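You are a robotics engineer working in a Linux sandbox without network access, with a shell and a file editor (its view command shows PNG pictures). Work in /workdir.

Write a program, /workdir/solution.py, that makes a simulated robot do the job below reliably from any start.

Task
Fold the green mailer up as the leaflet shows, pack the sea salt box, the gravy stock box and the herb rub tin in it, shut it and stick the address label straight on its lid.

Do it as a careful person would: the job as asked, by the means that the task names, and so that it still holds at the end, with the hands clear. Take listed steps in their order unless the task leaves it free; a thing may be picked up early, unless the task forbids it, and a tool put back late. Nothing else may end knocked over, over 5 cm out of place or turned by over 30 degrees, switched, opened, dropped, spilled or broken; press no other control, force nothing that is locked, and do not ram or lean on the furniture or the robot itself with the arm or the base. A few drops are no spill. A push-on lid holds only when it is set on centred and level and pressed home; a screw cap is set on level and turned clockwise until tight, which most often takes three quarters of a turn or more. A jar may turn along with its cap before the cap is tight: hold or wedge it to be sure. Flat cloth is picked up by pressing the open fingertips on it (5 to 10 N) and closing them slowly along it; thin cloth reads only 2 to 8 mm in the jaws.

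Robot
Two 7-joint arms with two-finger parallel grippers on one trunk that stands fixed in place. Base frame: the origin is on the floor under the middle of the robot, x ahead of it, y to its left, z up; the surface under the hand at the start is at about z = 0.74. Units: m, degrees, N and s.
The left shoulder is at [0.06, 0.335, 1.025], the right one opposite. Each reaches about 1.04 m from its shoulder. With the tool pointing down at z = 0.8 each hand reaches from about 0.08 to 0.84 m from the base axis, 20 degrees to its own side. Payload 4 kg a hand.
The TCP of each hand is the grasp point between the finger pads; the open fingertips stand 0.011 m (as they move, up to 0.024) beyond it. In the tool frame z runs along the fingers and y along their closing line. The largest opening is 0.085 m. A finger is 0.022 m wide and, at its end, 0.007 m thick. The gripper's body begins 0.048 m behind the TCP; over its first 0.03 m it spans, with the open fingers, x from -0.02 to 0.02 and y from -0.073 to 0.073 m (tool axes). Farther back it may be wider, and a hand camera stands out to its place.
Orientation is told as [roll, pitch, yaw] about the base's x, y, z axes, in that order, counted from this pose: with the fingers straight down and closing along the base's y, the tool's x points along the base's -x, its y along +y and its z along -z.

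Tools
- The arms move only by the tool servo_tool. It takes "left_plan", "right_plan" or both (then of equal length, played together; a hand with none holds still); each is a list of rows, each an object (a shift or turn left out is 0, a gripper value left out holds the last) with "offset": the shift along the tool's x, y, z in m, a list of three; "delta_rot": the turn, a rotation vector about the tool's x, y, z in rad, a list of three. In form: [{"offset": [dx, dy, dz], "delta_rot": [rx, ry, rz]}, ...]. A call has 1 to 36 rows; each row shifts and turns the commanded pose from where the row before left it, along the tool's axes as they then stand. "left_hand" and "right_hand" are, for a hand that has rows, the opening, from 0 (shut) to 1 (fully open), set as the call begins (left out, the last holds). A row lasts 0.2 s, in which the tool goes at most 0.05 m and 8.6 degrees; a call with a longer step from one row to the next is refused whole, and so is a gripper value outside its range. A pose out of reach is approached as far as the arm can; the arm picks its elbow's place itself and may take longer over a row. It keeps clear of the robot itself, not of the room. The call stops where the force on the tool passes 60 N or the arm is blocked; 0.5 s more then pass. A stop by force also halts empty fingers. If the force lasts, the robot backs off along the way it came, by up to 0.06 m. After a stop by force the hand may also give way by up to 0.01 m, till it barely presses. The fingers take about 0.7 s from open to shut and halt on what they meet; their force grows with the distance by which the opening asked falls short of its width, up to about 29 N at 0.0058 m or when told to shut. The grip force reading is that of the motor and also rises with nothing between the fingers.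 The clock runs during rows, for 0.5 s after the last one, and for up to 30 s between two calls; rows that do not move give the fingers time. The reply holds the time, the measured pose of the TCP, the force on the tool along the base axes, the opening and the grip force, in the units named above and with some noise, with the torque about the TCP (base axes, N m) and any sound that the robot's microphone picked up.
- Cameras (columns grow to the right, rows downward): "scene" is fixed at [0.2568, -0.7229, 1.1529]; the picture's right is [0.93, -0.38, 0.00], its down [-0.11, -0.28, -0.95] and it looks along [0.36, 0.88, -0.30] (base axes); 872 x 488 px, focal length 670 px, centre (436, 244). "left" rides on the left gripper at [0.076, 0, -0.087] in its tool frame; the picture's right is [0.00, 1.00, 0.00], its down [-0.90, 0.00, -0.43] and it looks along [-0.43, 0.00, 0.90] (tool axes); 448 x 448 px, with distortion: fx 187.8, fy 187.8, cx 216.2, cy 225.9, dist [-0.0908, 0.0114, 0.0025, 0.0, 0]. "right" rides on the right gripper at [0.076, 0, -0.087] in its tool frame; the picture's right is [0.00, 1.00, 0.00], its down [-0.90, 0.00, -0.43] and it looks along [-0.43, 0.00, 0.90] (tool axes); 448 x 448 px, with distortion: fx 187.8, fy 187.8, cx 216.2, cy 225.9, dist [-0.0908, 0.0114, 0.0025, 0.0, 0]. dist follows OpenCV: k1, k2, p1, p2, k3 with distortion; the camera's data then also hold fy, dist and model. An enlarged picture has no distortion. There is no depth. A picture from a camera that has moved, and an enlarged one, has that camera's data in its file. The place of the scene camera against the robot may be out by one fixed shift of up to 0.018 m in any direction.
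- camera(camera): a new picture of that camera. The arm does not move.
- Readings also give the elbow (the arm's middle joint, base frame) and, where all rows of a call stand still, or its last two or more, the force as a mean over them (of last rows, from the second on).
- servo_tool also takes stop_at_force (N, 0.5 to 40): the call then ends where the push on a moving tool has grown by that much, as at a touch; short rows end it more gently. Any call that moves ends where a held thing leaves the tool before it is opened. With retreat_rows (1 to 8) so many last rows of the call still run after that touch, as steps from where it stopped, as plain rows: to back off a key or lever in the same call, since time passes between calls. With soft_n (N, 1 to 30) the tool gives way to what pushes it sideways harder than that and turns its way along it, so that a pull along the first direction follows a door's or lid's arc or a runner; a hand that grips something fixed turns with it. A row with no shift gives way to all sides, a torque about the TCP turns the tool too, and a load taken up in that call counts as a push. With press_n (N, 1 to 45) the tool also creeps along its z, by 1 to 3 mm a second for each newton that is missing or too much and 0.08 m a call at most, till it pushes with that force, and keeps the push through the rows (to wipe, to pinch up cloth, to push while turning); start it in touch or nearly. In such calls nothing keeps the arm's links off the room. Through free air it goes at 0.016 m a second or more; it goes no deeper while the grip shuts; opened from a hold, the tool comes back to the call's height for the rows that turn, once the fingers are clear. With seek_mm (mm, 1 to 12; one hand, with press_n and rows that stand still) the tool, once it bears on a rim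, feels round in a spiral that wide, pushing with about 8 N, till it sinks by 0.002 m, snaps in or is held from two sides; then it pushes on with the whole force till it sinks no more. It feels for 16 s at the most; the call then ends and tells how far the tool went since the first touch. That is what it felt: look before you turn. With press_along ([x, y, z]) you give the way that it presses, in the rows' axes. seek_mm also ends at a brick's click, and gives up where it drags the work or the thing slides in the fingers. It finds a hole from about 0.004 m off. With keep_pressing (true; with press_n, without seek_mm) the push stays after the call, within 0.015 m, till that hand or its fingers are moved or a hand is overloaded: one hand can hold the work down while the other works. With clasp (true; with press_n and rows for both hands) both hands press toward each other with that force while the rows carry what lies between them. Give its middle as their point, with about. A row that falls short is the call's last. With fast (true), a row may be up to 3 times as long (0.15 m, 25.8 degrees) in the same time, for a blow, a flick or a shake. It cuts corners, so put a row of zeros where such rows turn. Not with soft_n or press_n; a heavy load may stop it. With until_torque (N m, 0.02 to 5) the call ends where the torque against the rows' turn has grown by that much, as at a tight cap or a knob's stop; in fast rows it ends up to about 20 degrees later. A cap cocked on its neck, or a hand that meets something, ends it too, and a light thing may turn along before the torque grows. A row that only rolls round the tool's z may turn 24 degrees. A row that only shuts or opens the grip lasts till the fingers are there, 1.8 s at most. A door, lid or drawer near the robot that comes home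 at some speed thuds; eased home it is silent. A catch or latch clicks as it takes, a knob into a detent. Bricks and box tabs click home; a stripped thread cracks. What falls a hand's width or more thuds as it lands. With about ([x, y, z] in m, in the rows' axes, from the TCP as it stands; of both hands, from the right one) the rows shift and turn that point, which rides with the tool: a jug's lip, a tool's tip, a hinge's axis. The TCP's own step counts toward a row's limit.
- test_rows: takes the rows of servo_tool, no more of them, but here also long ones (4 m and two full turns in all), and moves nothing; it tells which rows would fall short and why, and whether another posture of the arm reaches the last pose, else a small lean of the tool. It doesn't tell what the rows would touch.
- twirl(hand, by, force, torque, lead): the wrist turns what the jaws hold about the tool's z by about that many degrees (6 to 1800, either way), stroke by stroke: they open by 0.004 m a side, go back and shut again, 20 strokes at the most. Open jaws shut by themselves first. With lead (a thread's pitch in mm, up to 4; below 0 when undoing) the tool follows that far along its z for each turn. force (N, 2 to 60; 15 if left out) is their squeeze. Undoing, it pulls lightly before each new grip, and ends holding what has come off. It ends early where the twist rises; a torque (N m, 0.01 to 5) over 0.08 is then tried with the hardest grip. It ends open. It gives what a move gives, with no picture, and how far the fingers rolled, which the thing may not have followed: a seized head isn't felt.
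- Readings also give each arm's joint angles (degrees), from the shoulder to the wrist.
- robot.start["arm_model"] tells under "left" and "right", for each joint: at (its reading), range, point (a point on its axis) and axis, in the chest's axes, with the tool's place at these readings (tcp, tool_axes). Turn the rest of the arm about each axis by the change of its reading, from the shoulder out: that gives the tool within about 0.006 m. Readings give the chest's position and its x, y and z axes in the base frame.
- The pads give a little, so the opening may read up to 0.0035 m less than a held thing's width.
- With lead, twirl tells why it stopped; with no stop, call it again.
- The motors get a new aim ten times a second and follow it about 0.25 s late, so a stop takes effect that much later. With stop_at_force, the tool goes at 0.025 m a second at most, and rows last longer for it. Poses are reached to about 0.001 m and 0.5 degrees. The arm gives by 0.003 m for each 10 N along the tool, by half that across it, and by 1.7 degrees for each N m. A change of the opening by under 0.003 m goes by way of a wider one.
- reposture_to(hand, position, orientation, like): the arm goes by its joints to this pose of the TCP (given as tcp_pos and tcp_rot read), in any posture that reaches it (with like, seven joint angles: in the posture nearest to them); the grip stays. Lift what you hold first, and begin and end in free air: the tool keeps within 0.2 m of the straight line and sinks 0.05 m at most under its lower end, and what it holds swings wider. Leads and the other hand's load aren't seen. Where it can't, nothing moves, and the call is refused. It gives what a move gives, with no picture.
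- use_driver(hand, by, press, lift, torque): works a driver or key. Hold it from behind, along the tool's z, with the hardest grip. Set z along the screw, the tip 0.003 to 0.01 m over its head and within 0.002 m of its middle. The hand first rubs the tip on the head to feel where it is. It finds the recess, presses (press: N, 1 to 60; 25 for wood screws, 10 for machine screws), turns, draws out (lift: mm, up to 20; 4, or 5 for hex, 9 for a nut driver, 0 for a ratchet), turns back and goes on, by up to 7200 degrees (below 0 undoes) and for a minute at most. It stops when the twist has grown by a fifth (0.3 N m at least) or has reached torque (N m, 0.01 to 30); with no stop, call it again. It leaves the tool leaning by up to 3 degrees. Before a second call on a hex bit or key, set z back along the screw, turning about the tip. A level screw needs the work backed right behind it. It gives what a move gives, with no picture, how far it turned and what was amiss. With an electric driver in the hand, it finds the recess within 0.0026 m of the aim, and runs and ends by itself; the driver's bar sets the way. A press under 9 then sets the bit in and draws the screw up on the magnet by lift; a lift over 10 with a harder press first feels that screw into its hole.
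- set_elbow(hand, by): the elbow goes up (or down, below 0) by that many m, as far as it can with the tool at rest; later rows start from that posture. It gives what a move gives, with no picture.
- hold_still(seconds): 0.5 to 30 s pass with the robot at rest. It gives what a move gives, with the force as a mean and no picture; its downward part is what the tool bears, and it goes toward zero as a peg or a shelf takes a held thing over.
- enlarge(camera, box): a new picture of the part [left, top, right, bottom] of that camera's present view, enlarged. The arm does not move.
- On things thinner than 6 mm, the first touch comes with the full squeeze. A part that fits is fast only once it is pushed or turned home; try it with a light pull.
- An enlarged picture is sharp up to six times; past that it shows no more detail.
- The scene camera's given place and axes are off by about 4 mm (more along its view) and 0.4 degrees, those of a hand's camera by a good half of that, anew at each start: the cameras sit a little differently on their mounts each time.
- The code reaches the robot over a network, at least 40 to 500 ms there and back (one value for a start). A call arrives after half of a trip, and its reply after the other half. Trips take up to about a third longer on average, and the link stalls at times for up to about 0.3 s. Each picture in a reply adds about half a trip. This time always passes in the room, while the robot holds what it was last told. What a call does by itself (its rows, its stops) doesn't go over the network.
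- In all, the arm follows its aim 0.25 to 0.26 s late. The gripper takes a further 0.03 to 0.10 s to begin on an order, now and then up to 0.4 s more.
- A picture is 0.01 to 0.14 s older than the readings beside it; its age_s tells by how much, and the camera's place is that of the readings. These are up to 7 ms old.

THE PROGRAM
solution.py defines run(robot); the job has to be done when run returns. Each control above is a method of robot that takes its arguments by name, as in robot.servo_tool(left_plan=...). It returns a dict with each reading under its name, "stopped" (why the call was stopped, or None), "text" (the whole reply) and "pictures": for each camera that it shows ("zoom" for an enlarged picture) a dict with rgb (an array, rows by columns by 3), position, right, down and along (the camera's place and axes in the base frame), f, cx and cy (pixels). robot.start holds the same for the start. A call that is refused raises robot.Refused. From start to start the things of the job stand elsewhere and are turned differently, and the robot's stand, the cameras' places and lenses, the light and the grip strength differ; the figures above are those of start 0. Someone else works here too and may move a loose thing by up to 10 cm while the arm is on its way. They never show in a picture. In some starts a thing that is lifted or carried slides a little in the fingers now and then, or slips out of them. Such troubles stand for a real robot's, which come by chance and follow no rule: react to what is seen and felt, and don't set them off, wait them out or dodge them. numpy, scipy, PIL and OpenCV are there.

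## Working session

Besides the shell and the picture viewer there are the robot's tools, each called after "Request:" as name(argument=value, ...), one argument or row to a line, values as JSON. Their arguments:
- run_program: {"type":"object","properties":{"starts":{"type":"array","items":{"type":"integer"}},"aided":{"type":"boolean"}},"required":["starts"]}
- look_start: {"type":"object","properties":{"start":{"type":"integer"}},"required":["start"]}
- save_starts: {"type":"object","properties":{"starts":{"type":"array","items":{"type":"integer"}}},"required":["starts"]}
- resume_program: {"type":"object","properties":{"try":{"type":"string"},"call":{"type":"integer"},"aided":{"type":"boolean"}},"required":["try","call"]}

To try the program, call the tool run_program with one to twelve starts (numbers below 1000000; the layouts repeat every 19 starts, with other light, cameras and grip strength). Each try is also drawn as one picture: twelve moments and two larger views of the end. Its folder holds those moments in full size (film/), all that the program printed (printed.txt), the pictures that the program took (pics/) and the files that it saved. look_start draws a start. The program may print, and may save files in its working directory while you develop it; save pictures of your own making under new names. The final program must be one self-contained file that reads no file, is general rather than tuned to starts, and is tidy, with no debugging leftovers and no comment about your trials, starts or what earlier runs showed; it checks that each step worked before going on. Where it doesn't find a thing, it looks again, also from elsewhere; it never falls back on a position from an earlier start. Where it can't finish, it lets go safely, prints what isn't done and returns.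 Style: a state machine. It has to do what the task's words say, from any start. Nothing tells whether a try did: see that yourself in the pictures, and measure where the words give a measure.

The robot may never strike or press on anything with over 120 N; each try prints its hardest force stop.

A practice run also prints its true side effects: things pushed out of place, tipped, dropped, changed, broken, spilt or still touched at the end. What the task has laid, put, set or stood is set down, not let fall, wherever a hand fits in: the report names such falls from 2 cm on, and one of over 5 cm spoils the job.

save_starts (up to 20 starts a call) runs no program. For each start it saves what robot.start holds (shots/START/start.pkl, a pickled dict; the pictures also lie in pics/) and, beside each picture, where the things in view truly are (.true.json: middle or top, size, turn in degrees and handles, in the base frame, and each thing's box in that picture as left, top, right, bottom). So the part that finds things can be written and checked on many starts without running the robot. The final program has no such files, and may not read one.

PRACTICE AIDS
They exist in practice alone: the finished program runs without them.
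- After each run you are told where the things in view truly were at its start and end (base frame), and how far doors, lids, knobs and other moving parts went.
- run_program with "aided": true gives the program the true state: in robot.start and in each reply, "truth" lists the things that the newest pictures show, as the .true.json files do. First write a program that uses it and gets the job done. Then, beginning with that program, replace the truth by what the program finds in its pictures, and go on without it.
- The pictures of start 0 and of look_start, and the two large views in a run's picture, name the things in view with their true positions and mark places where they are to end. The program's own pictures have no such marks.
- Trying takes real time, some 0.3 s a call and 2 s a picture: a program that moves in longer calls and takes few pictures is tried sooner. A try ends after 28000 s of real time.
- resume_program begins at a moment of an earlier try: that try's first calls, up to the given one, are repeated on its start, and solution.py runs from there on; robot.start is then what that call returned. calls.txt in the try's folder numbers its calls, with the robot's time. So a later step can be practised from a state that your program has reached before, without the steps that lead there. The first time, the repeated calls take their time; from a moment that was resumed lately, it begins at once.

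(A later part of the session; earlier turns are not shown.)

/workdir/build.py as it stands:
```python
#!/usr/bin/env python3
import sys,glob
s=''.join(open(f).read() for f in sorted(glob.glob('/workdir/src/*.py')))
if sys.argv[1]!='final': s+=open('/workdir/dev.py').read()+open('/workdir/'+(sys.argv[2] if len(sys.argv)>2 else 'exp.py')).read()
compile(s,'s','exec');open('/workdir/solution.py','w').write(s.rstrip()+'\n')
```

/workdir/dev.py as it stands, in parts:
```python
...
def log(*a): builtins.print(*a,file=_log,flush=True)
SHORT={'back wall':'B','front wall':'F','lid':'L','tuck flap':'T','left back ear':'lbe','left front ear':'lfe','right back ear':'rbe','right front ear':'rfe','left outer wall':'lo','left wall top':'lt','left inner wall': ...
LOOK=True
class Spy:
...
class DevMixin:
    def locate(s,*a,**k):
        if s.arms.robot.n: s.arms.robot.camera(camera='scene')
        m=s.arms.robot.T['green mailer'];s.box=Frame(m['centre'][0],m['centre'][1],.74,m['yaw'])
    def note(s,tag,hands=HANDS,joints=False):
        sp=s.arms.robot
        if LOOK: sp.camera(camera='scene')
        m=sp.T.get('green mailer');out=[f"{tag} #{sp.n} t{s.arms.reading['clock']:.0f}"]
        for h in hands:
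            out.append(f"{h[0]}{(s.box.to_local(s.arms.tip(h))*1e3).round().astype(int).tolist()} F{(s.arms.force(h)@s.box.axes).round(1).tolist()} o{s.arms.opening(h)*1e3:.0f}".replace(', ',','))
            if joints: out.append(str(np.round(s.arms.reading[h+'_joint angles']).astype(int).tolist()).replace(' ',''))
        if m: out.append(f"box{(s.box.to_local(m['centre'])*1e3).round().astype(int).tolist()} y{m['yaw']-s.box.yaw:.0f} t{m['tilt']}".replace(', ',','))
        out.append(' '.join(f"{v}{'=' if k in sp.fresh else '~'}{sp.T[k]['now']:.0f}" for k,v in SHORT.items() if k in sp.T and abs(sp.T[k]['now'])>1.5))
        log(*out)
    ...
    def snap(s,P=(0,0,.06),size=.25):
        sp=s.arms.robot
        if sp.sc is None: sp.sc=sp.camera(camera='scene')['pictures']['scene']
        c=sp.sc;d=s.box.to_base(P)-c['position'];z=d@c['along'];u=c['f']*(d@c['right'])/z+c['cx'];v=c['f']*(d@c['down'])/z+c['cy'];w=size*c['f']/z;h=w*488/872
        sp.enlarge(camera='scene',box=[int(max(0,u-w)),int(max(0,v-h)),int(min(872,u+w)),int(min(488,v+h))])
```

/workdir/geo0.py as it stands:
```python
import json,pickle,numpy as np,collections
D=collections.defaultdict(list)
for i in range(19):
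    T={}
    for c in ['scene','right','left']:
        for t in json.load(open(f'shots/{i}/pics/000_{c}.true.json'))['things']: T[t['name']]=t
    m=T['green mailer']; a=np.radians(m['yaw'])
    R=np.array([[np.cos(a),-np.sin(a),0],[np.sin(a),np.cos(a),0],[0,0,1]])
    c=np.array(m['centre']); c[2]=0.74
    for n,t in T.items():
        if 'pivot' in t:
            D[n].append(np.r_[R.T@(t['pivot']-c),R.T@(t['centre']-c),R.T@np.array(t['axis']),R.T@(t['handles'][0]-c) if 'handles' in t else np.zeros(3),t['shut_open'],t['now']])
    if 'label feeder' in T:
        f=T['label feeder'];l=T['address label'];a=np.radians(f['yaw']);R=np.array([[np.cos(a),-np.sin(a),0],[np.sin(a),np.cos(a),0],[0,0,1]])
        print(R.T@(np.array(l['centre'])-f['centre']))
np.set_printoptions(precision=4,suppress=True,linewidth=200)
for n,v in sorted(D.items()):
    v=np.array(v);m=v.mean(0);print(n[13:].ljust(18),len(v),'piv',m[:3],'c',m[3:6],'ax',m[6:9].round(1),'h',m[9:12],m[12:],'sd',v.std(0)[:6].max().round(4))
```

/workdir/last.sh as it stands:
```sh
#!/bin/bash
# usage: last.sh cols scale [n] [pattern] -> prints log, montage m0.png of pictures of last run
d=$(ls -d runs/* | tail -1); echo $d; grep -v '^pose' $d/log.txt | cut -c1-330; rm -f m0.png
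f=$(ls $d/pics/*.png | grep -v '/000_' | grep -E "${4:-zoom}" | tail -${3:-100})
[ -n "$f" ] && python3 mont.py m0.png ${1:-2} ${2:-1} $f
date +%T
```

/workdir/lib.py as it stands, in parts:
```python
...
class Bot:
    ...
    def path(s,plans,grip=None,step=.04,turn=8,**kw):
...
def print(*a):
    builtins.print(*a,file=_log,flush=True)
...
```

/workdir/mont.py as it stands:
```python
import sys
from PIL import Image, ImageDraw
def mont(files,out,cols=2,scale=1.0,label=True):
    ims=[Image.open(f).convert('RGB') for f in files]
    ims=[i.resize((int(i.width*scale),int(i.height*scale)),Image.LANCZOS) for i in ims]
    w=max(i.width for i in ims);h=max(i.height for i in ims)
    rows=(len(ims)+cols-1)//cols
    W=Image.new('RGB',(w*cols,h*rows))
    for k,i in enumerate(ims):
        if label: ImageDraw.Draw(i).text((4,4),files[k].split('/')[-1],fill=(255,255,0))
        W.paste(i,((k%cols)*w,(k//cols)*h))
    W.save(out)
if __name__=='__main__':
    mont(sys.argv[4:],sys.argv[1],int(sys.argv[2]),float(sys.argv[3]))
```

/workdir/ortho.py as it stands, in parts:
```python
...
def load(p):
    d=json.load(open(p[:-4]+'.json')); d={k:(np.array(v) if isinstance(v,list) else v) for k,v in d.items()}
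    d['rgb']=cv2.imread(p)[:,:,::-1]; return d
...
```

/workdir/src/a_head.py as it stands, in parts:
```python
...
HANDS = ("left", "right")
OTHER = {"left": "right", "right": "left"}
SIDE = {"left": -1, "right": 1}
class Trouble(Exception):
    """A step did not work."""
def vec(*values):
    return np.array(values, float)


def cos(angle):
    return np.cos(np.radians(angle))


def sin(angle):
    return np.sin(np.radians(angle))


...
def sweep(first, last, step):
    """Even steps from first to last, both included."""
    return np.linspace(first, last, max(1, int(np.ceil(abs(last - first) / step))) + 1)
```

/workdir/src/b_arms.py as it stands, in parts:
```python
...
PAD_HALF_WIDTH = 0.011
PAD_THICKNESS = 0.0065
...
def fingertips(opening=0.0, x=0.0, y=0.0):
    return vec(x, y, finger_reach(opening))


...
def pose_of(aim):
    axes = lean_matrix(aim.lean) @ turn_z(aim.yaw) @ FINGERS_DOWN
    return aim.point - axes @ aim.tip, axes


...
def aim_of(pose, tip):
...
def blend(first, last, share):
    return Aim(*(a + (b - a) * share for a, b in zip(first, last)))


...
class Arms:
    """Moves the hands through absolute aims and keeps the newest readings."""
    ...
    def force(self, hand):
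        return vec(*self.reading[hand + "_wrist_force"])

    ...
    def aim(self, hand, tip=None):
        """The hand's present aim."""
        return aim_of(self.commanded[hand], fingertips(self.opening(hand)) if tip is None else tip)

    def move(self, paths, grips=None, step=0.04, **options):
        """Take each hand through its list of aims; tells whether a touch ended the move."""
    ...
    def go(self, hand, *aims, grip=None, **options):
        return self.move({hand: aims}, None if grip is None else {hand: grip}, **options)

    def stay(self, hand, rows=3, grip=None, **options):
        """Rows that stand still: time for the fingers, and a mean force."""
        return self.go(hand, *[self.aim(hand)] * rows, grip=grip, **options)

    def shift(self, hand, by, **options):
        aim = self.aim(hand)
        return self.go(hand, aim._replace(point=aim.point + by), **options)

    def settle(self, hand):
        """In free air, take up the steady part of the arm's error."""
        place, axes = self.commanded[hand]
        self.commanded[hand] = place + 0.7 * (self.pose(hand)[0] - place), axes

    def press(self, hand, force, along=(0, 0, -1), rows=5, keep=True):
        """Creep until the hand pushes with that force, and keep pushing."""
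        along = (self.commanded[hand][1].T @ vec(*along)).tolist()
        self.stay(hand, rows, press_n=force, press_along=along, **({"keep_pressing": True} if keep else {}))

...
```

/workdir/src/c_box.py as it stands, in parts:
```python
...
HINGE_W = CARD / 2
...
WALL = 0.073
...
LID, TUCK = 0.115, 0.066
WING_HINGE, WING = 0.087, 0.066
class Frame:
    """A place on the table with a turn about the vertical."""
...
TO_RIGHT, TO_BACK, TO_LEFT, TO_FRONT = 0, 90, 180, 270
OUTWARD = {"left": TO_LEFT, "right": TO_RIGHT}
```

```bash
cd /workdir
grep -n "def " lib.py geo0.py | head -40; python3 -c "
import pickle
s=pickle.load(open('shots/4/start.pkl','rb'))
print(s['arm_model'])"
```

```text
lib.py:5:def rz(a): return Rot.from_euler('z',a,degrees=True).as_matrix()
lib.py:6:def rx(a): return Rot.from_euler('x',a,degrees=True).as_matrix()
lib.py:7:def ry(a): return Rot.from_euler('y',a,degrees=True).as_matrix()
lib.py:8:def V(*a): return np.array(a,float)
lib.py:10:    def __init__(s,robot):
lib.py:13:    def note(s,r):
lib.py:17:    def pose(s,h):
lib.py:19:    def F(s,h): return V(*s.r[h+'_wrist_force'])
lib.py:20:    def rows(s,a,poses):
lib.py:25:    def path(s,plans,grip=None,step=.04,turn=8,**kw):
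lib.py:48:    def go(s,h,p,R=None,grip=None,**kw):
lib.py:50:    def show(s,h,tag=''):
lib.py:52:    def angles(s,tag=''):
lib.py:55:    def frame(s):
lib.py:57:    def W(s,*p): return s.c+s.B@V(*p)
lib.py:58:    def snap(s,cam='scene',P=None,size=.2):
lib.py:68:def print(*a):
lib.py:71:def ori(yaw,lean=(0,0)):
lib.py:74:def tp(b,p,R,off=(0,0,TIP)):
lib.py:77:def tip(b,h,off=(0,0,TIP)):
lib.py:79:def st(b,h,tag=''):
lib.py:81:def hold(b,h,n,d=(0,0,-1)):
lib.py:84:def unwind(b):
{'left': {'at': [44.67, 19.36, 70.61, 92.89, -18.46, 80.9, -152.11], 'range': [[-175.0, 175.0], [-126.0, 126.0], [-175.0, 175.0], [2.0, 145.0], [-175.0, 175.0], [-117.0, 117.0], [-175.0, 175.0]], 'point': [[0.06, 0.33, -0.1284], [0.0638, 0.3338, 0.0], [0.1178, 0.2893, 0.1985], [0.17, 0.2348, 0.395], [0.3545, 0.3255, 0.3602], [0.447, 0.3743, 0.3435], [0.4472, 0.3742, 0.176]], 'axis': [[0.0, 0.0, -1.0], [0.7031, 0.7111, 0.0], [0.2357, -0.233, 0.9435], [-0.3994, 0.8618, 0.3126], [0.873, 0.4617, -0.1575], [-0.4675, 0.884, -0.0001], [0.0007, 0.0003, -1.0]], 'slides': [False, False, False, False, False, False, False], 'tcp': [0.4473, 0.3742, 0.034], 'tool_axes': [[-1.0, 0.0003, -0.0007], [0.0003, 1.0, 0.0003], [0.0007, 0.0003, -1.0]]}, 'right': {'at': [-1.43, 30.33, -37.02, 75.54, 17.98, 79.92, 145.11], 'range': [[-175.0, 175.0], [-126.0, 126.0], [-175.0, 175.0], [2.0, 145.0], [-175.0, 175.0], [-117.0, 117.0], [-175.0, 175.0]], 'point': [[0.06, -0.33, -0.1284], [0.0599, -0.3354, 0.0], [0.1659, -0.3444, 0.1816], [0.2689, -0.3419, 0.3651], [0.4341, -0.2194, 0.3306], [0.5196, -0.1596, 0.312], [0.5195, -0.1594, 0.1446]], 'axis': [[0.0, 0.0, 1.0], [0.025, 0.9997, 0.0], [-0.5048, 0.0126, -0.8631], [-0.4995, 0.8112, 0.304], [-0.8077, -0.563, 0.175], [-0.5718, 0.8204, 0.0001], [0.0001, 0.0, 1.0]], 'slides': [False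, False, False, False, False, False, False], 'tcp': [0.5194, -0.1594, 0.0025], 'tool_axes': [[-1.0, 0.0002, 0.0001], [0.0002, 1.0, 0.0], [-0.0001, 0.0, -1.0]]}}
```

```bash
cd /workdir && cat > ik.py <<'E'
import numpy as np,pickle
from scipy.spatial.transform import Rotation as Ro
M=pickle.load(open('/workdir/shots/4/start.pkl','rb'))['arm_model']
C=np.array([0,0,1.025])
def rod(a,t):
    K=np.array([[0,-a[2],a[1]],[a[2],0,-a[0]],[-a[1],a[0],0]]);return np.eye(3)+np.sin(t)*K+(1-np.cos(t))*K@K
def fk(h,q):
    m=M[h];R=np.eye(3);p=np.zeros(3);A=[];P=[]
    for i in range(7):
        a=np.array(m['axis'][i]);a/=np.linalg.norm(a);c=np.array(m['point'][i])
        A.append(R@a);P.append(R@c+p+C)
        r=rod(a,np.radians(q[i]-m['at'][i]));p=p+R@(c-r@c);R=R@r
    return R@np.array(m['tcp'])+p+C,R@np.array(m['tool_axes']).T,np.array(A),np.array(P)
def ik(h,q,place,axes,it=12):
    q=np.array(q,float);lim=np.array(M[h]['range'])
    for k in range(it):
        p,R,A,P=fk(h,q);e=np.r_[place-p,.3*Ro.from_matrix(axes@R.T).as_rotvec()]
        J=np.vstack([np.cross(A,p-P).T,.3*A.T]);Ji=J.T@np.linalg.inv(J@J.T+1e-4*np.eye(6))
        g=np.zeros(7);g[:3]=np.cross(A[:3],P[3]-P[:3])[:,2]
        dq=Ji@e+(np.eye(7)-Ji@J)@g*(.5 if k<it-3 else 0)
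        q=np.clip(q+np.degrees(dq)*min(1,.3/max(np.abs(dq).max(),1e-9)),lim[:,0],lim[:,1])
    p,R,_,_=fk(h,q);return q,np.linalg.norm(place-p),np.degrees(Ro.from_matrix(axes@R.T).magnitude())
E
cat > /tmp/t.py <<'E'
import sys;sys.path.insert(0,'/workdir')
import glob
exec(''.join(open(f).read() for f in sorted(glob.glob('/workdir/src/*.py'))))
from ik import *
box=Frame(.453,0,.74,-90)
def track(h,aims):
    q=M[h]['at'];last=aim_of(fk(h,q)[:2],fingertips())
    for a in aims:
        for s in np.linspace(0,1,25): q,d,r=ik(h,q,*pose_of(blend(last,a,s)),it=6)
        last=a;print(h,round(a.yaw),q.round().astype(int),round(d,3),round(r,1))
for h in HANDS:
    s=SIDE[h]
    def grip(phi,f):
        psi=phi+f;v,w=vec(.062,.0745)+.115*vec(cos(phi),sin(phi))+.045*vec(cos(psi),sin(psi))
        return box.aim((s*.065,v,w),90-s*(180-psi),(s*90,0))
    track(h,[box.aim((s*.24,0,.12),TO_FRONT),box.aim((s*.24,0,.12),TO_FRONT,(s*80,0)),box.aim((s*.04,0.03,.14),TO_FRONT,(s*80,-10)),grip(95,0),grip(100,70),grip(100,130),grip(140,88)])
E
python3 /tmp/t.py
```

```text
left 0 [  35   26   30  110  -17   49 -175] 0.0 0.7
left 0 [ -33   62   -2  102  -56   87 -104] 0.0 0.0
left 0 [ -7  58  -2 117 -90  79 -88] 0.0 0.0
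left -95 [ -9  54   0 106 -81  93 -14] 0.0 0.0
left -170 [-10  58   0 115 -80  92  73] 0.0 0.0
left -230 [ -9  65   0 110 -80  91 134] 0.0 0.0
left -228 [-11  71   1 119 -79  89 148] 0.0 0.0
right 0 [  5  25 -10 108   6  47 162] 0.0 0.0
right 0 [-72 104 -85 100  25  61 175] 0.0 2.4
right 0 [-50 100 -79 115  28  16 175] 0.0 0.4
right -265 [-10  54  -1 106 -81  92 -14] 0.0 0.0
right -190 [-10  58   0 115 -80  92  73] 0.0 0.0
right -130 [ -9  65   0 110 -80  91 134] 0.0 0.0
right -132 [-11  71   1 119 -79  89 148] 0.0 0.0
```

```bash
cd /workdir && cat > src/h_shut.py <<'E'


# ---------------------------------------------------------------------------- shutting

LID_HINGE = vec(0, 0.0635, WALL + HINGE_W)


def ray(angle):
    """A direction across the mailer: 0 is toward the back, 90 up and 180 toward the front."""
    return vec(0, cos(angle), sin(angle))


def on_tuck(lid, tuck, u, along):
    """A point of the tuck flap, where the lid points along one ray and the flap is folded by so much."""
    return LID_HINGE + LID * ray(lid) + along * ray(lid + tuck) + vec(u, 0, 0)


class Shutter(Packer):
    def tuck_hold(self, hand, lid, tuck, out=0.0):
        """The aim of a level hand that holds the end of the tuck flap."""
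        side = SIDE[hand]
        return self.box.aim(on_tuck(lid, tuck, side * (0.064 + out), 0.042), 90 - side * (180 - lid - tuck), (side * 90, 0))

    def take_tuck(self, hand, lid, tuck):
        arms = self.arms
        arms.go(hand, self.tuck_hold(hand, lid, tuck, 0.15), self.tuck_hold(hand, lid, tuck, 0.05), grip=0.04)
        arms.settle(hand)
        arms.go(hand, self.tuck_hold(hand, lid, tuck), step=0.02)
        arms.stay(hand, 3, grip=0.0)
        self.note("tuck taken")

    def leave_tuck(self, hand):
        self.arms.stay(hand, 2, grip=0.03)
        self.arms.shift(hand, self.box.axes @ vec(SIDE[hand] * 0.15, 0, 0))

    def fold_wing(self, hand, lid):
        """Push a wing round till it nearly lies on the lid."""
        arms, box, side = self.arms, self.box, SIDE[hand]
        outward, inward = vec(side, 0, 0), ray(lid + 90)

        def at(a, radius=0.05):
            normal = sin(a) * outward - cos(a) * inward
            point = LID_HINGE + 0.064 * ray(lid) + WING_HINGE * outward + radius * (cos(a) * outward + sin(a) * inward)
            point += (HINGE_W + PAD_HALF_WIDTH * abs(cos(a))) * normal
            return box.aim(point, TO_BACK, (side * 80, np.interp(a, [0, 90, 170], [10, 0, -16])))

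        arms.go(hand, at(-12, 0.14), at(-25, 0.06), grip=0.0)
        arms.settle(hand)
        arms.go(hand, *[at(a) for a in sweep(-20, 172, 12)], step=0.012)
        self.note("wing pushed")
        arms.go(hand, *[at(a) for a in sweep(172, 70, 15)], at(70, 0.05)._replace(point=at(70).point + box.axes @ outward * 0.1), step=0.02)
        self.note("wing folded")

    def fold_flaps(self):
        arms = self.arms
        self.take_tuck("right", 95, 0)
        arms.go("right", *[self.tuck_hold("right", np.interp(f, [0, 30], [95, 100]), f) for f in sweep(0, 115, 8)])
        self.note("rolled")
        arms.go("right", *[self.tuck_hold("right", np.interp(f, [60, 115], [95, 100]), f) for f in sweep(115, 60, 8)])
        self.note("back")
        self.fold_wing("left", 95)
        self.take_tuck("left", 95, 60)
        self.leave_tuck("right")
        self.fold_wing("right", 95)

    def shut_lid(self):
        arms, box = self.arms, self.box
        for first, last in ((95, 115), (115, 125), (125, 138)):
            arms.go("left", *[self.tuck_hold("left", a, np.interp(a, [95, 138], [60, 75])) for a in sweep(first, last, 3)], step=0.01)
            self.note(f"lid {last}")

        def on_lid(lid, clear=0.0):
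            point = LID_HINGE + vec(0.045, 0, 0) + 0.075 * ray(lid) + (HINGE_W + clear) * ray(lid - 90)
            return box.aim(point, TO_BACK, (50, 15), fingertips(0, y=PAD_THICKNESS))

        def before_tuck(lid, tuck, clear=0.0):
            point = on_tuck(lid, tuck, -0.012, 0.042) + (HINGE_W + clear) * ray(lid + tuck - 90)
            return box.aim(point, TO_FRONT, (-20, -10), fingertips(0, -PAD_HALF_WIDTH))

        arms.go("right", box.aim((0.22, 0.06, 0.16), TO_BACK, (60, 10)), on_lid(138, 0.03), on_lid(138, 0.002))
        self.leave_tuck("left")
        self.note("handed")
        arms.go("left", box.aim((-0.2, -0.08, 0.18), TO_FRONT, (-20, -10)), before_tuck(138, 60, 0.03), grip=0.0)
        arms.settle("left")
        arms.go("left", *[before_tuck(138, f) for f in sweep(55, 110, 6)], step=0.008)
        self.note("tuck bent")
        for first, last in ((138, 146), (146, 152), (152, 158)):
            steps = sweep(first, last, 2)
            arms.move({"left": [before_tuck(a, 110) for a in steps], "right": [on_lid(a) for a in steps]}, step=0.005)
            self.note(f"lid {last}")
        self.snap(size=.17)
        arms.go("left", before_tuck(158, 110, 0.03), box.aim((-0.2, -0.1, 0.16), TO_FRONT, (-20, -10)), step=0.02)
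        self.note("left off")
        for first, last in ((158, 170), (170, 178), (178, 182)):
            arms.go("right", *[on_lid(a) for a in sweep(first, last, 3)], step=0.005)
            self.note(f"lid {last}", ["right"])
        arms.go("right", on_lid(180, 0.02), box.aim((0.22, 0.0, 0.16), TO_BACK, (50, 15)), step=0.02)
        self.note("shut")
E
cat > exp.py <<'E'
class D(DevMixin,Shutter): pass
def run(robot):
    d=D(Arms(Spy(robot)));a=d.arms;sp=a.robot;sp.camera(camera='scene');d.locate()
    try:
        b=d.box
        a.move({h:[b.aim((SIDE[h]*.092,0,.1),TO_FRONT,(SIDE[h]*10,0))] for h in HANDS},{h:0 for h in HANDS})
        a.move({h:[b.aim((SIDE[h]*.092,0,.069),TO_FRONT,(SIDE[h]*10,0))]*3 for h in HANDS},step=.006)
        d.note('pressed')
        a.move({h:[b.aim((SIDE[h]*.094,0,.1),TO_FRONT,(SIDE[h]*20,0)),b.aim((SIDE[h]*.24,-.02,.12),TO_FRONT)] for h in HANDS})
        d.note('released');d.locate()
        d.fold_flaps();d.snap(size=.2);d.locate();d.shut_lid();d.snap(size=.17)
    except Trouble as e: log('TROUBLE',e);d.snap();d.note('end',joints=True)
E
sed -i "s/if k in sp.T and abs(sp.T\[k\]\['now'\])>1.5/if k in sp.T and v not in HIDE and abs(sp.T[k]['now'])>1.5/; s/^LOOK=True/LOOK=True;HIDE=()/" dev.py
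sed -i "1i HIDE='lbe lfe rbe rfe lo ro li ri'.split()" exp.py
./build.py dev
```

```text
(no output)
```

Request:
resume_program(
  try="runs/042_start4",
  call=190,
  aided=true,
)

```text
start 4: the program ran to its end; ended at 409 s after 49 calls; force stops 0; side effects: none; picture: runs/044_start4/film.png
truly, at the start (base frame, m): green mailer middle [0.52, 0.013, 0.741], turned -88.0 degrees; sea salt box middle [0.458, 0.334, 0.749], turned -66.0 degrees; green mailer inside top [0.524, 0.013, 0.743], turned -88.0 degrees; gravy stock box middle [0.584, 0.317, 0.748], turned -162.0 degrees; herb rub tin middle [0.677, 0.42, 0.749], turned -176.0 degrees; address label middle [0.627, -0.317, 0.815], turned -104.0 degrees; green mailer right wall top middle [0.527, -0.162, 0.741], turned to 0.0 degrees (shut 90.0, open 0.0); green mailer right outer wall middle [0.526, -0.122, 0.741], turned to -0.0 degrees (shut 90.0, open 0.0); green mailer right inner wall middle [0.529, -0.201, 0.741], turned to 0.0 degrees (shut 90.0, open 0.0); green mailer right front ear middle [0.431, -0.112, 0.741], turned to -0.0 degrees (shut 90.0, open 0.0); green mailer right back ear middle [0.619, -0.104, 0.741], turned to 0.0 degrees (shut 90.0, open 0.0); label feeder middle [0.663, -0.326, 0.777], turned -104.0 degrees; green mailer front wall middle [0.425, 0.009, 0.741], turned to -0.0 degrees (shut 90.0, open 0.0); green mailer back wall middle [0.616, 0.017, 0.741], turned to -0.0 degrees (shut 90.0, open 0.0); green mailer right lid wing middle [0.714, -0.093, 0.741], turned to 0.0 degrees (shut 90.0, open 0.0); green mailer left inner wall middle [0.511, 0.227, 0.741], turned to 0.0 degrees (shut 90.0, open 0.0)
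truly, at the end (base frame, m): green mailer middle [0.337, -0.088, 0.741], turned -9.0 degrees; sea salt box middle [0.458, 0.334, 0.749], turned -66.0 degrees; gravy stock box middle [0.584, 0.317, 0.748], turned -162.0 degrees; herb rub tin middle [0.677, 0.42, 0.749], turned -176.0 degrees; address label middle [0.627, -0.317, 0.815], turned -104.0 degrees; green mailer right lid wing middle [0.461, -0.039, 0.871], turned to 0.5 degrees (shut 90.0, open 0.0); green mailer right wall top middle [0.431, -0.104, 0.815], turned to 81.9 degrees (shut 90.0, open 0.0); green mailer right back ear middle [0.437, -0.069, 0.779], turned to 89.5 degrees (shut 90.0, open 0.0); green mailer right outer wall middle [0.434, -0.104, 0.778], turned to 89.7 degrees (shut 90.0, open 0.0); green mailer right inner wall middle [0.427, -0.103, 0.78], turned to 97.5 degrees (shut 90.0, open 0.0); green mailer lid middle [0.348, -0.02, 0.872], turned to 1.3 degrees (shut 90.0, open 0.0); green mailer right front ear middle [0.426, -0.136, 0.777], turned to 89.5 degrees (shut 90.0, open 0.0); green mailer tuck flap middle [0.349, -0.014, 0.962], turned to 0.3 degrees (shut 90.0, open 0.0); green mailer left lid wing middle [0.235, -0.002, 0.871], turned to 1.4 degrees (shut 90.0, open 0.0); green mailer back wall middle [0.347, -0.027, 0.778], turned to 85.0 degrees (shut 90.0, open 0.0); green mailer front wall middle [0.328, -0.146, 0.778], turned to 90.1 degrees (shut 90.0, open 0.0)
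truly, parts that move: green mailer right wall top turns from 90 (shut) to 0 (open) degrees: 0 at the start, 0 to 81.9 on the way, 81.9 at the end; green mailer right outer wall turns from 90 (shut) to 0 (open) degrees: -0 at the start, -0 to 90.3 on the way, 89.7 at the end; green mailer right inner wall turns from 90 (shut) to 0 (open) degrees: 0 at the start, 0 to 98.5 on the way, 97.5 at the end; green mailer right front ear turns from 90 (shut) to 0 (open) degrees: -0 at the start, -0 to 90 on the way, 89.5 at the end; green mailer right back ear turns from 90 (shut) to 0 (open) degrees: 0 at the start, 0 to 90 on the way, 89.5 at the end; green mailer front wall turns from 90 (shut) to 0 (open) degrees: -0 at the start, -0 to 90.1 on the way, 90.1 at the end; green mailer back wall turns from 90 (shut) to 0 (open) degrees: -0 at the start, -0 to 85 on the way, 85 at the end; green mailer right lid wing turns from 90 (shut) to 0 (open) degrees: 0 at the start, 0 to 0.5 on the way, 0.5 at the end
```

```bash
cd /workdir && ./last.sh 2 .8
```

```text
runs/044_start4
pressed #5 t331 l[-92,1,77] F[0.0,-2.3,17.1] o0 r[91,0,76] F[0.5,-2.8,18.3] o0 box[-1,0,1] y0 t0 lt=78 rt=82
released #7 t334 l[-238,-19,120] F[-0.5,0.1,0.7] o0 r[239,-23,117] F[0.5,-0.2,-0.2] o0 box[0,0,1] y0 t0 lt=78 rt=82
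tuck taken #13 t345 l[-238,-19,120] F[0.3,-0.2,0.4] o0 r[63,48,230] F[0.5,0.3,0.6] o0 box[-5,3,1] y2 t0 lt=78 rt=82
rolled #15 t350 l[-238,-19,120] F[-0.3,0.2,0.1] o0 r[63,8,163] F[0.2,-0.2,0.4] o0 box[-5,3,1] y2 t0 B=85 lt=78 rt=82
back #17 t354 l[-238,-19,120] F[0.6,-0.4,0.6] o0 r[64,16,206] F[0.7,0.1,0.1] o0 box[-5,3,1] y2 t0 B~85 lt=78 rt=82
wing pushed #20 t365 l[-40,38,136] F[0.3,-0.9,0.3] o0 r[64,16,206] F[0.1,0.1,-0.2] o0 box[34,-36,1] y22 t0 B=85 lt=78 rt=82
wing folded #22 t369 l[-210,13,134] F[-0.3,0.6,0.0] o0 r[64,16,206] F[-0.2,0.1,0.8] o0 box[34,-37,1] y22 t0 B=85 lt~78 rt=82
tuck taken #26 t374 l[-65,13,208] F[-0.1,0.1,0.3] o0 r[64,16,206] F[0.4,-0.0,-0.7] o0 box[42,-36,1] y22 t0 B=85 lt=78 rt=82
wing pushed #31 t384 l[-65,13,208] F[0.3,-0.3,0.2] o0 r[40,38,137] F[0.6,0.2,-0.3] o0 box[27,-39,2] y29 t0 B=85 F=90 lt~78 rt=82
wing folded #33 t387 l[-65,13,208] F[-0.4,-0.2,0.3] o0 r[211,12,137] F[-0.1,0.2,-0.5] o0 box[27,-38,1] y29 t0 B~85 F~90 lt=78 rt=82
lid 115 #38 t392 l[-67,-26,176] F[0.5,0.1,0.5] o0 r[185,-45,137] F[-0.2,0.1,0.0] o0 box[-3,-76,1] y38 t0 B=85 F~90 L=2 lt=78 rt=82
lid 125 #40 t394 l[-65,-43,157] F[0.2,-0.5,0.3] o0 r[185,-45,137] F[-0.7,-0.4,0.2] o0 box[1,-87,1] y44 t0 B=85 F~90 L=2 lt=78 rt=82
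lid 138 #42 t395 l[-66,-58,128] F[-0.5,0.1,0.3] o0 r[185,-45,137] F[0.2,0.3,-0.2] o0 box[5,-93,1] y47 t0 B=85 F~90 lt=78 rt~82
handed #46 t402 l[-217,-53,128] F[0.3,0.4,-0.4] o30 r[41,14,132] F[0.0,-0.1,0.7] o0 box[8,-97,1] y50 t0 B=85 F=90 lt~78 rt=82
   >> 47 left hand out of reach, approached as far as the arm can: row 3 (row 3: joint 4 at its end (1 is at the shoulder); short by 0.003 m and 3.0 degrees)
TROUBLE the left hand could not reach its aim
end #49 t409 l[-215,-56,133] F[0.8,0.5,-0.3] o0 [-69,92,-87,145,62,31,-38] r[41,14,132] F[-0.7,0.1,0.2] o0 [-5,58,-28,73,-19,83,21] box[8,-97,1] y50 t0 B=85 F=90 lt~78 rt=82
19:10:52
```

```bash
cd /workdir
cat > src/h_shut.py <<'E'


# ---------------------------------------------------------------------------- shutting

LID_HINGE = vec(0, 0.0635, WALL + HINGE_W)
RIM = 0.0765


def ray(angle):
    """A direction across the mailer: 0 is toward the back, 90 up and 180 toward the front."""
    return vec(0, cos(angle), sin(angle))


def on_lid(lid, along, above=0.0):
    """A point of the lid, where that points along the ray `lid`."""
    return LID_HINGE + along * ray(lid) + above * ray(lid - 90)


def on_tuck(lid, tuck, along, above=0.0):
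    """A point of the tuck flap, where that is folded by the angle `tuck`."""
    return on_lid(lid, LID) + along * ray(lid + tuck) + above * ray(lid + tuck - 90)


class Shutter(Packer):
    def bear_down(self, hand, force, stiffness):
        """Lower a hand that is on the mailer till it presses with that force; tells how far it went."""
        total = 0
        for _ in range(4):
            missing = force - self.arms.force(hand)[2]
            if missing < 0.25 * force:
                return total
            aim = self.arms.aim(hand)
            drop = min(missing / stiffness, 0.006)
            self.arms.go(hand, *[aim._replace(point=aim.point - vec(0, 0, drop))] * 3)
            total += drop
        raise Trouble("the mailer could not be held down")

    def hold_rim(self, hand, lean):
        """Hold the mailer down by the top of a side wall."""
        arms, side = self.arms, SIDE[hand]

        def at(out, up):
            return self.box.aim((side * (0.0945 + out), -0.015, RIM + up), OUTWARD[OTHER[hand]], (side * lean, 0), fingertips(0, -PAD_HALF_WIDTH))

        arms.go(hand, at(0.12, 0.04), at(0, 0.008), grip=0.0)
        arms.settle(hand)
        arms.go(hand, at(0, 0.003), *[at(0, -0.003)] * 3, step=0.005)
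        self.bear_down(hand, 16, 2200)
        self.note("rim held")

    def leave_rim(self, hand):
        self.arms.shift(hand, vec(0, 0, 0.02), step=0.012)
        self.arms.shift(hand, self.box.axes @ vec(SIDE[hand] * 0.12, 0, 0.03))

    def tuck_hold(self, hand, lid, tuck, out=0.0, sag=0.0):
        """The aim of a level hand that holds the end of the tuck flap."""
        side = SIDE[hand]
        point = on_tuck(lid, tuck, 0.032) + vec(side * (0.062 + out), 0, 0) - sag * ray(lid)
        return self.box.aim(point, 90 - side * (180 - lid - tuck), (side * 90, 0))

    def take_tuck(self, hand, lid, tuck, opening):
        arms = self.arms
        arms.go(hand, self.tuck_hold(hand, lid, tuck, 0.15), self.tuck_hold(hand, lid, tuck, 0.04), grip=opening)
        arms.settle(hand)
        arms.go(hand, self.tuck_hold(hand, lid, tuck), step=0.02)
        arms.stay(hand, 3, grip=0.0)
        self.note("tuck taken")
        if not 0.001 < arms.opening(hand) < 0.008:
            raise Trouble("the tuck flap is not in the hand")

    def leave_tuck(self, hand):
        self.arms.stay(hand, 2, grip=0.022)
        self.arms.shift(hand, self.box.axes @ vec(SIDE[hand] * 0.15, 0, 0))

    def fold_wing(self, hand, lid):
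        """Push a wing round till it nearly lies on the lid."""
        arms, box, side = self.arms, self.box, SIDE[hand]
        outward, inward = vec(side, 0, 0), ray(lid + 90)

        def at(a, radius=0.05):
            normal = sin(a) * outward - cos(a) * inward
            point = on_lid(lid, 0.062) + WING_HINGE * outward + radius * (cos(a) * outward + sin(a) * inward)
            point += (HINGE_W + PAD_HALF_WIDTH * abs(cos(a))) * normal
            return box.aim(point, TO_BACK, (side * 80, np.interp(a, [0, 90, 170], [10, 0, -16])))

        arms.go(hand, at(-15, 0.14), at(-30, 0.06), grip=0.0)
        arms.settle(hand)
        arms.go(hand, *[at(a) for a in sweep(-25, 172, 12)], step=0.012)
        self.note("wing pushed")
        arms.go(hand, *[at(a) for a in sweep(172, 70, 15)], at(70)._replace(point=at(70).point + box.axes @ outward * 0.1), step=0.02)
        self.note("wing folded")

    def fold_flaps(self):
        arms = self.arms
        self.hold_rim("right", 45)
        self.take_tuck("left", 90, 0, 0.075)
        arms.go("left", *[self.tuck_hold("left", 90, f, sag=0.002) for f in sweep(0, 115, 8)])
        self.note("rolled")
        arms.go("left", *[self.tuck_hold("left", 90, f) for f in sweep(115, 55, 8)])
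        self.bear_down("left", 9, 1500)
        self.leave_rim("right")
        self.note("borne")
        self.fold_wing("right", 90)
        self.take_tuck("right", 90, 55, 0.022)
        self.bear_down("right", 9, 1500)
        self.leave_tuck("left")
        self.note("swapped")
        self.fold_wing("left", 90)

    def astride(self, lid, tuck, clear=0.0):
        """The right hand with one fingertip on the lid and one on the tuck flap, and its opening."""
        back = on_lid(lid, LID - 0.048, HINGE_W + clear)
        front = on_tuck(lid, tuck, 0.036, HINGE_W + clear)
        opening = np.linalg.norm(back - front)
        lean = np.degrees(np.arctan2(front[2] - back[2], back[1] - front[1]))
        return self.box.aim((back + front) / 2, TO_RIGHT, (0, lean), fingertips(opening)), opening

    def shut_lid(self):
        arms, box = self.arms, self.box
        self.hold_rim("left", 82)
        for first, last in ((90, 115), (115, 125), (125, 145)):
            arms.go("right", *[self.tuck_hold("right", a, np.interp(a, [90, 145], [55, 65])) for a in sweep(first, last, 3)], step=0.012)
            self.note(f"lid {last}")
        arms.go("right", *[self.tuck_hold("right", a, 62) for a in sweep(145, 120, 5)], step=0.02)
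        self.leave_tuck("right")
        self.note("let go")
        aim, opening = self.astride(118, 62, 0.004)
        above = aim._replace(point=aim.point - 0.06 * pose_of(aim)[1][:, 2])
        arms.go("right", above._replace(point=above.point + box.axes @ vec(0.18, 0, 0)), above, grip=opening)
        arms.settle("right")
        arms.go("right", *[self.astride(a, 62, 0.004)[0] for a in sweep(118, 138, 4)], step=0.012)
        self.note("astride")
        for tuck in (78, 94, 110):
            aim, opening = self.astride(138, tuck)
            arms.go("right", aim, aim, grip=opening)
            self.note(f"tuck {tuck}")
        for first, last in ((138, 146), (146, 156)):
            arms.go("right", *[self.astride(a, 110)[0] for a in sweep(first, last, 2)], step=0.005)
            self.note(f"lid {last}")
        self.snap(size=.17)

        def pressing(lid, lean):
            tip = fingertips(0.075, y=-0.075 / 2)
            return box.aim(on_lid(lid, LID - 0.048, HINGE_W), TO_RIGHT, (0, lean), tip)

        arms.go("right", pressing(156, -15), pressing(156, -5), grip=0.075, step=0.008)
        self.note("opened")
        for first, last in ((156, 170), (170, 178), (178, 183)):
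            arms.go("right", *[pressing(a, 0) for a in sweep(first, last, 3)], step=0.005)
            self.note(f"lid {last}", ["right"])
        arms.shift("right", vec(0, 0, 0.06), step=0.012)
        arms.shift("right", box.axes @ vec(0.2, 0, 0))
        self.note("shut")
E
cat > exp.py <<'E'
HIDE='lbe lfe rbe rfe lo ro li ri lt rt'.split()
class D(DevMixin,Shutter): pass
def run(robot):
    d=D(Arms(Spy(robot)));a=d.arms;sp=a.robot;sp.camera(camera='scene');d.locate()
    try:
        d.fold_flaps();d.snap(size=.2);d.locate();d.shut_lid();d.snap(size=.17)
    except Trouble as e: log('TROUBLE',e);d.snap();d.note('end',joints=True)
E
./build.py dev
```

```text
(no output)
```

Request:
resume_program(
  try="runs/042_start4",
  call=190,
  aided=true,
)

```text
start 4: the program ran to its end; ended at 437 s after 78 calls; force stops 0; side effects: kit box left dust is still touched; kit box left roll is still touched; picture: runs/045_start4/film.png
truly, at the start (base frame, m): green mailer middle [0.52, 0.013, 0.741], turned -88.0 degrees; sea salt box middle [0.458, 0.334, 0.749], turned -66.0 degrees; green mailer inside top [0.524, 0.013, 0.743], turned -88.0 degrees; gravy stock box middle [0.584, 0.317, 0.748], turned -162.0 degrees; herb rub tin middle [0.677, 0.42, 0.749], turned -176.0 degrees; address label middle [0.627, -0.317, 0.815], turned -104.0 degrees; green mailer right wall top middle [0.527, -0.162, 0.741], turned to 0.0 degrees (shut 90.0, open 0.0); green mailer right outer wall middle [0.526, -0.122, 0.741], turned to -0.0 degrees (shut 90.0, open 0.0); green mailer right inner wall middle [0.529, -0.201, 0.741], turned to 0.0 degrees (shut 90.0, open 0.0); green mailer right front ear middle [0.431, -0.112, 0.741], turned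 to -0.0 degrees (shut 90.0, open 0.0); green mailer right back ear middle [0.619, -0.104, 0.741], turned to 0.0 degrees (shut 90.0, open 0.0); label feeder middle [0.663, -0.326, 0.777], turned -104.0 degrees; green mailer front wall middle [0.425, 0.009, 0.741], turned to -0.0 degrees (shut 90.0, open 0.0); green mailer back wall middle [0.616, 0.017, 0.741], turned to -0.0 degrees (shut 90.0, open 0.0); green mailer right lid wing middle [0.714, -0.093, 0.741], turned to 0.0 degrees (shut 90.0, open 0.0); green mailer left inner wall middle [0.511, 0.227, 0.741], turned to 0.0 degrees (shut 90.0, open 0.0)
truly, at the end (base frame, m): green mailer middle [0.452, -0.002, 0.741], turned -88.0 degrees; sea salt box middle [0.458, 0.334, 0.749], turned -66.0 degrees; green mailer inside top [0.456, -0.002, 0.743], turned -88.0 degrees; gravy stock box middle [0.584, 0.317, 0.748], turned -162.0 degrees; herb rub tin middle [0.677, 0.42, 0.749], turned -176.0 degrees; address label middle [0.627, -0.317, 0.815], turned -104.0 degrees; green mailer left lid wing middle [0.444, 0.085, 0.829], turned to 89.3 degrees (shut 90.0, open 0.0); green mailer left wall top middle [0.448, 0.092, 0.814], turned to 92.4 degrees (shut 90.0, open 0.0); green mailer left outer wall middle [0.448, 0.096, 0.778], turned to 90.3 degrees (shut 90.0, open 0.0); green mailer left inner wall middle [0.448, 0.089, 0.778], turned to 87.8 degrees (shut 90.0, open 0.0); green mailer lid middle [0.464, -0.002, 0.85], turned to 50.5 degrees (shut 90.0, open 0.0); green mailer tuck flap middle [0.388, -0.005, 0.874], turned to 58.7 degrees (shut 90.0, open 0.0); green mailer right lid wing middle [0.451, -0.09, 0.829], turned to 88.5 degrees (shut 90.0, open 0.0); green mailer front wall middle [0.393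, -0.005, 0.778], turned to 90.0 degrees (shut 90.0, open 0.0); green mailer right wall top middle [0.455, -0.097, 0.815], turned to 81.0 degrees (shut 90.0, open 0.0); green mailer back wall middle [0.51, 0.0, 0.778], turned to 91.0 degrees (shut 90.0, open 0.0)
truly, parts that move: green mailer right wall top turns from 90 (shut) to 0 (open) degrees: 0 at the start, 0 to 81 on the way, 81 at the end; green mailer right outer wall turns from 90 (shut) to 0 (open) degrees: -0 at the start, -0 to 90.3 on the way, 89.7 at the end; green mailer right inner wall turns from 90 (shut) to 0 (open) degrees: 0 at the start, 0 to 98.5 on the way, 98.4 at the end; green mailer right front ear turns from 90 (shut) to 0 (open) degrees: -0 at the start, -0 to 90 on the way, 89.5 at the end; green mailer right back ear turns from 90 (shut) to 0 (open) degrees: 0 at the start, 0 to 90 on the way, 89.5 at the end; green mailer front wall turns from 90 (shut) to 0 (open) degrees: -0 at the start, -0 to 90.1 on the way, 90 at the end; green mailer back wall turns from 90 (shut) to 0 (open) degrees: -0 at the start, -0 to 91 on the way, 91 at the end; green mailer right lid wing turns from 90 (shut) to 0 (open) degrees: 0 at the start, 0 to 166.8 on the way, 88.5 at the end
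```

```bash
cd /workdir && ./last.sh 2 .8
```

```text
runs/045_start4
rim held #6 t334 l[-240,-21,110] F[0.0,0.0,0.8] o33 r[87,-15,84] F[1.2,-2.1,16.9] o0 box[-1,0,1] y0 t0 B=85 F=90
tuck taken #10 t342 l[-62,66,223] F[1.4,0.2,0.2] o3 r[87,-15,84] F[0.1,-1.2,18.0] o0 box[-1,0,1] y0 t0 B~85 F=90 L=5
rolled #12 t346 l[-63,34,175] F[-4.2,-1.5,6.3] o3 r[87,-15,84] F[0.6,-1.5,17.1] o0 box[-1,0,1] y0 t0 B~85 F~90 L=5 T=115 lw=-7
borne #17 t353 l[-62,38,208] F[0.4,1.1,10.3] o3 r[207,-14,128] F[0.1,0.5,0.0] o0 box[-1,0,2] y0 t0 B~85 F~90 L=5 T=56
wing pushed #20 t363 l[-62,38,208] F[-0.8,0.0,10.6] o3 r[37,42,135] F[0.3,-0.7,-0.1] o0 box[0,0,2] y0 t0 B=85 F~90 L=4 T=57 rw=167
wing folded #22 t368 l[-62,38,208] F[0.1,-0.1,8.9] o3 r[207,18,138] F[0.8,-0.2,-0.1] o0 box[0,0,2] y0 t0 B~85 F~90 L=4 T=57 rw=87
tuck taken #26 t373 l[-62,38,208] F[1.9,1.5,10.7] o3 r[63,38,208] F[0.2,-1.0,0.8] o3 box[0,0,2] y0 t0 B~85 F~90 L=4 T=56 rw=87
swapped #30 t378 l[-210,40,206] F[-0.5,0.0,-0.2] o22 r[63,37,208] F[2.1,0.7,8.7] o3 box[0,-1,2] y0 t0 B=85 F~90 L=4 T=56 rw=87
wing pushed #33 t386 l[-37,44,135] F[0.5,-0.7,-0.4] o0 r[62,37,208] F[0.0,0.6,8.4] o3 box[-1,-1,2] y0 t0 B=85 F~90 L=4 T=57 lw=170 rw=87
wing folded #35 t391 l[-206,18,136] F[0.0,0.3,-0.4] o0 r[63,37,208] F[-0.1,0.7,8.7] o3 box[0,-1,2] y0 t0 B~85 F~90 L=4 T=56 lw=88 rw=87
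rim held #42 t399 l[-90,-15,87] F[-1.1,1.3,14.0] o0 r[62,38,208] F[0.8,0.9,9.2] o3 box[0,0,1] y0 t0 B=86 F=90 L=4 T~56 lw=88 rw=87
lid 115 #44 t401 l[-90,-15,86] F[0.1,1.3,12.9] o0 r[63,-15,185] F[1.7,4.5,11.3] o3 box[0,-2,1] y0 t0 B=91 F=90 L=18 T~56 lw=88 rw=87
lid 125 #46 t403 l[-90,-15,86] F[0.4,1.8,12.9] o0 r[62,-37,168] F[1.2,-2.7,7.6] o3 box[0,-1,1] y0 t0 B~91 F=90 L=31 T~56 lw=90 rw=88
lid 145 #48 t405 l[-90,-15,86] F[0.5,2.2,12.2] o0 r[62,-62,129] F[3.1,-4.9,6.0] o3 box[0,-1,1] y0 t0 B~91 F~90 L~31 T=70 lw=89 rw=88
let go #52 t410 l[-90,-15,86] F[-0.4,1.2,13.2] o0 r[212,-26,174] F[0.4,-1.0,-0.9] o22 box[-1,0,1] y0 t0 B=90 F=90 L=25 T~59 lw=90 rw=87
astride #55 t418 l[-90,-15,86] F[-1.3,1.5,12.1] o0 r[0,-19,136] F[0.4,0.3,0.5] o78 box[-1,0,1] y0 t0 B~90 F=90 L=41 T=68 lw=90 rw=88
tuck 78 #57 t420 l[-90,-15,86] F[-0.4,1.7,13.2] o0 r[0,-17,129] F[-1.0,-1.2,2.0] o68 box[-1,0,1] y0 t0 B~90 F=90 L=41 T=88 lw=90 rw=88
tuck 94 #59 t421 l[-90,-15,86] F[0.1,2.0,11.7] o0 r[0,-14,126] F[-0.1,-0.7,1.7] o63 box[-1,0,1] y0 t0 B~90 F=90 L=43 T=98 lw=90 rw=88
tuck 110 #61 t422 l[-90,-15,86] F[0.1,1.6,14.1] o0 r[0,-11,121] F[-0.0,-3.2,2.5] o52 box[-1,0,1] y0 t0 B~90 F=90 L=44 T=116 lw=90 rw=88
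lid 146 #63 t424 l[-90,-15,86] F[0.3,1.4,12.6] o0 r[0,-15,112] F[0.4,-1.8,1.6] o52 box[-1,0,1] y0 t0 B~90 F=90 L=49 T=116 lw=89 rw=88
lid 156 #65 t426 l[-90,-15,86] F[-0.5,1.3,13.9] o0 r[0,-19,96] F[-0.1,-1.8,2.5] o52 box[-1,0,1] y0 t0 B~90 F=90 L=59 T=118 lw=89 rw=89
opened #68 t428 l[-90,-15,86] F[-0.7,0.8,12.5] o0 r[1,-31,102] F[0.5,0.1,3.0] o76 box[-1,0,1] y0 t0 B~90 F=90 L=58 T=84 lw=89 rw=89
lid 170 #70 t430 r[0,-38,89] F[-0.4,1.5,2.3] o75 box[-1,0,1] y0 t0 B~90 F=90 L=75 T=68 lw=89 rw=89
lid 178 #72 t431 r[1,-38,81] F[-0.3,-0.5,3.2] o75 box[-1,0,1] y0 t0 B~90 F=90 L=84 T=66 lw=88 rw=89
lid 183 #74 t432 r[0,-36,78] F[1.1,2.6,8.8] o76 box[-1,0,1] y0 t0 B~90 F=90 L=85 T=58 lw=88 rw=89
shut #77 t436 l[-90,-16,86] F[0.1,2.0,12.5] o0 r[200,-37,136] F[0.3,0.4,-0.6] o75 box[-1,0,1] y0 t0 B~90 F=90 L=50 T=59 lw=89 rw=88
19:28:45
```

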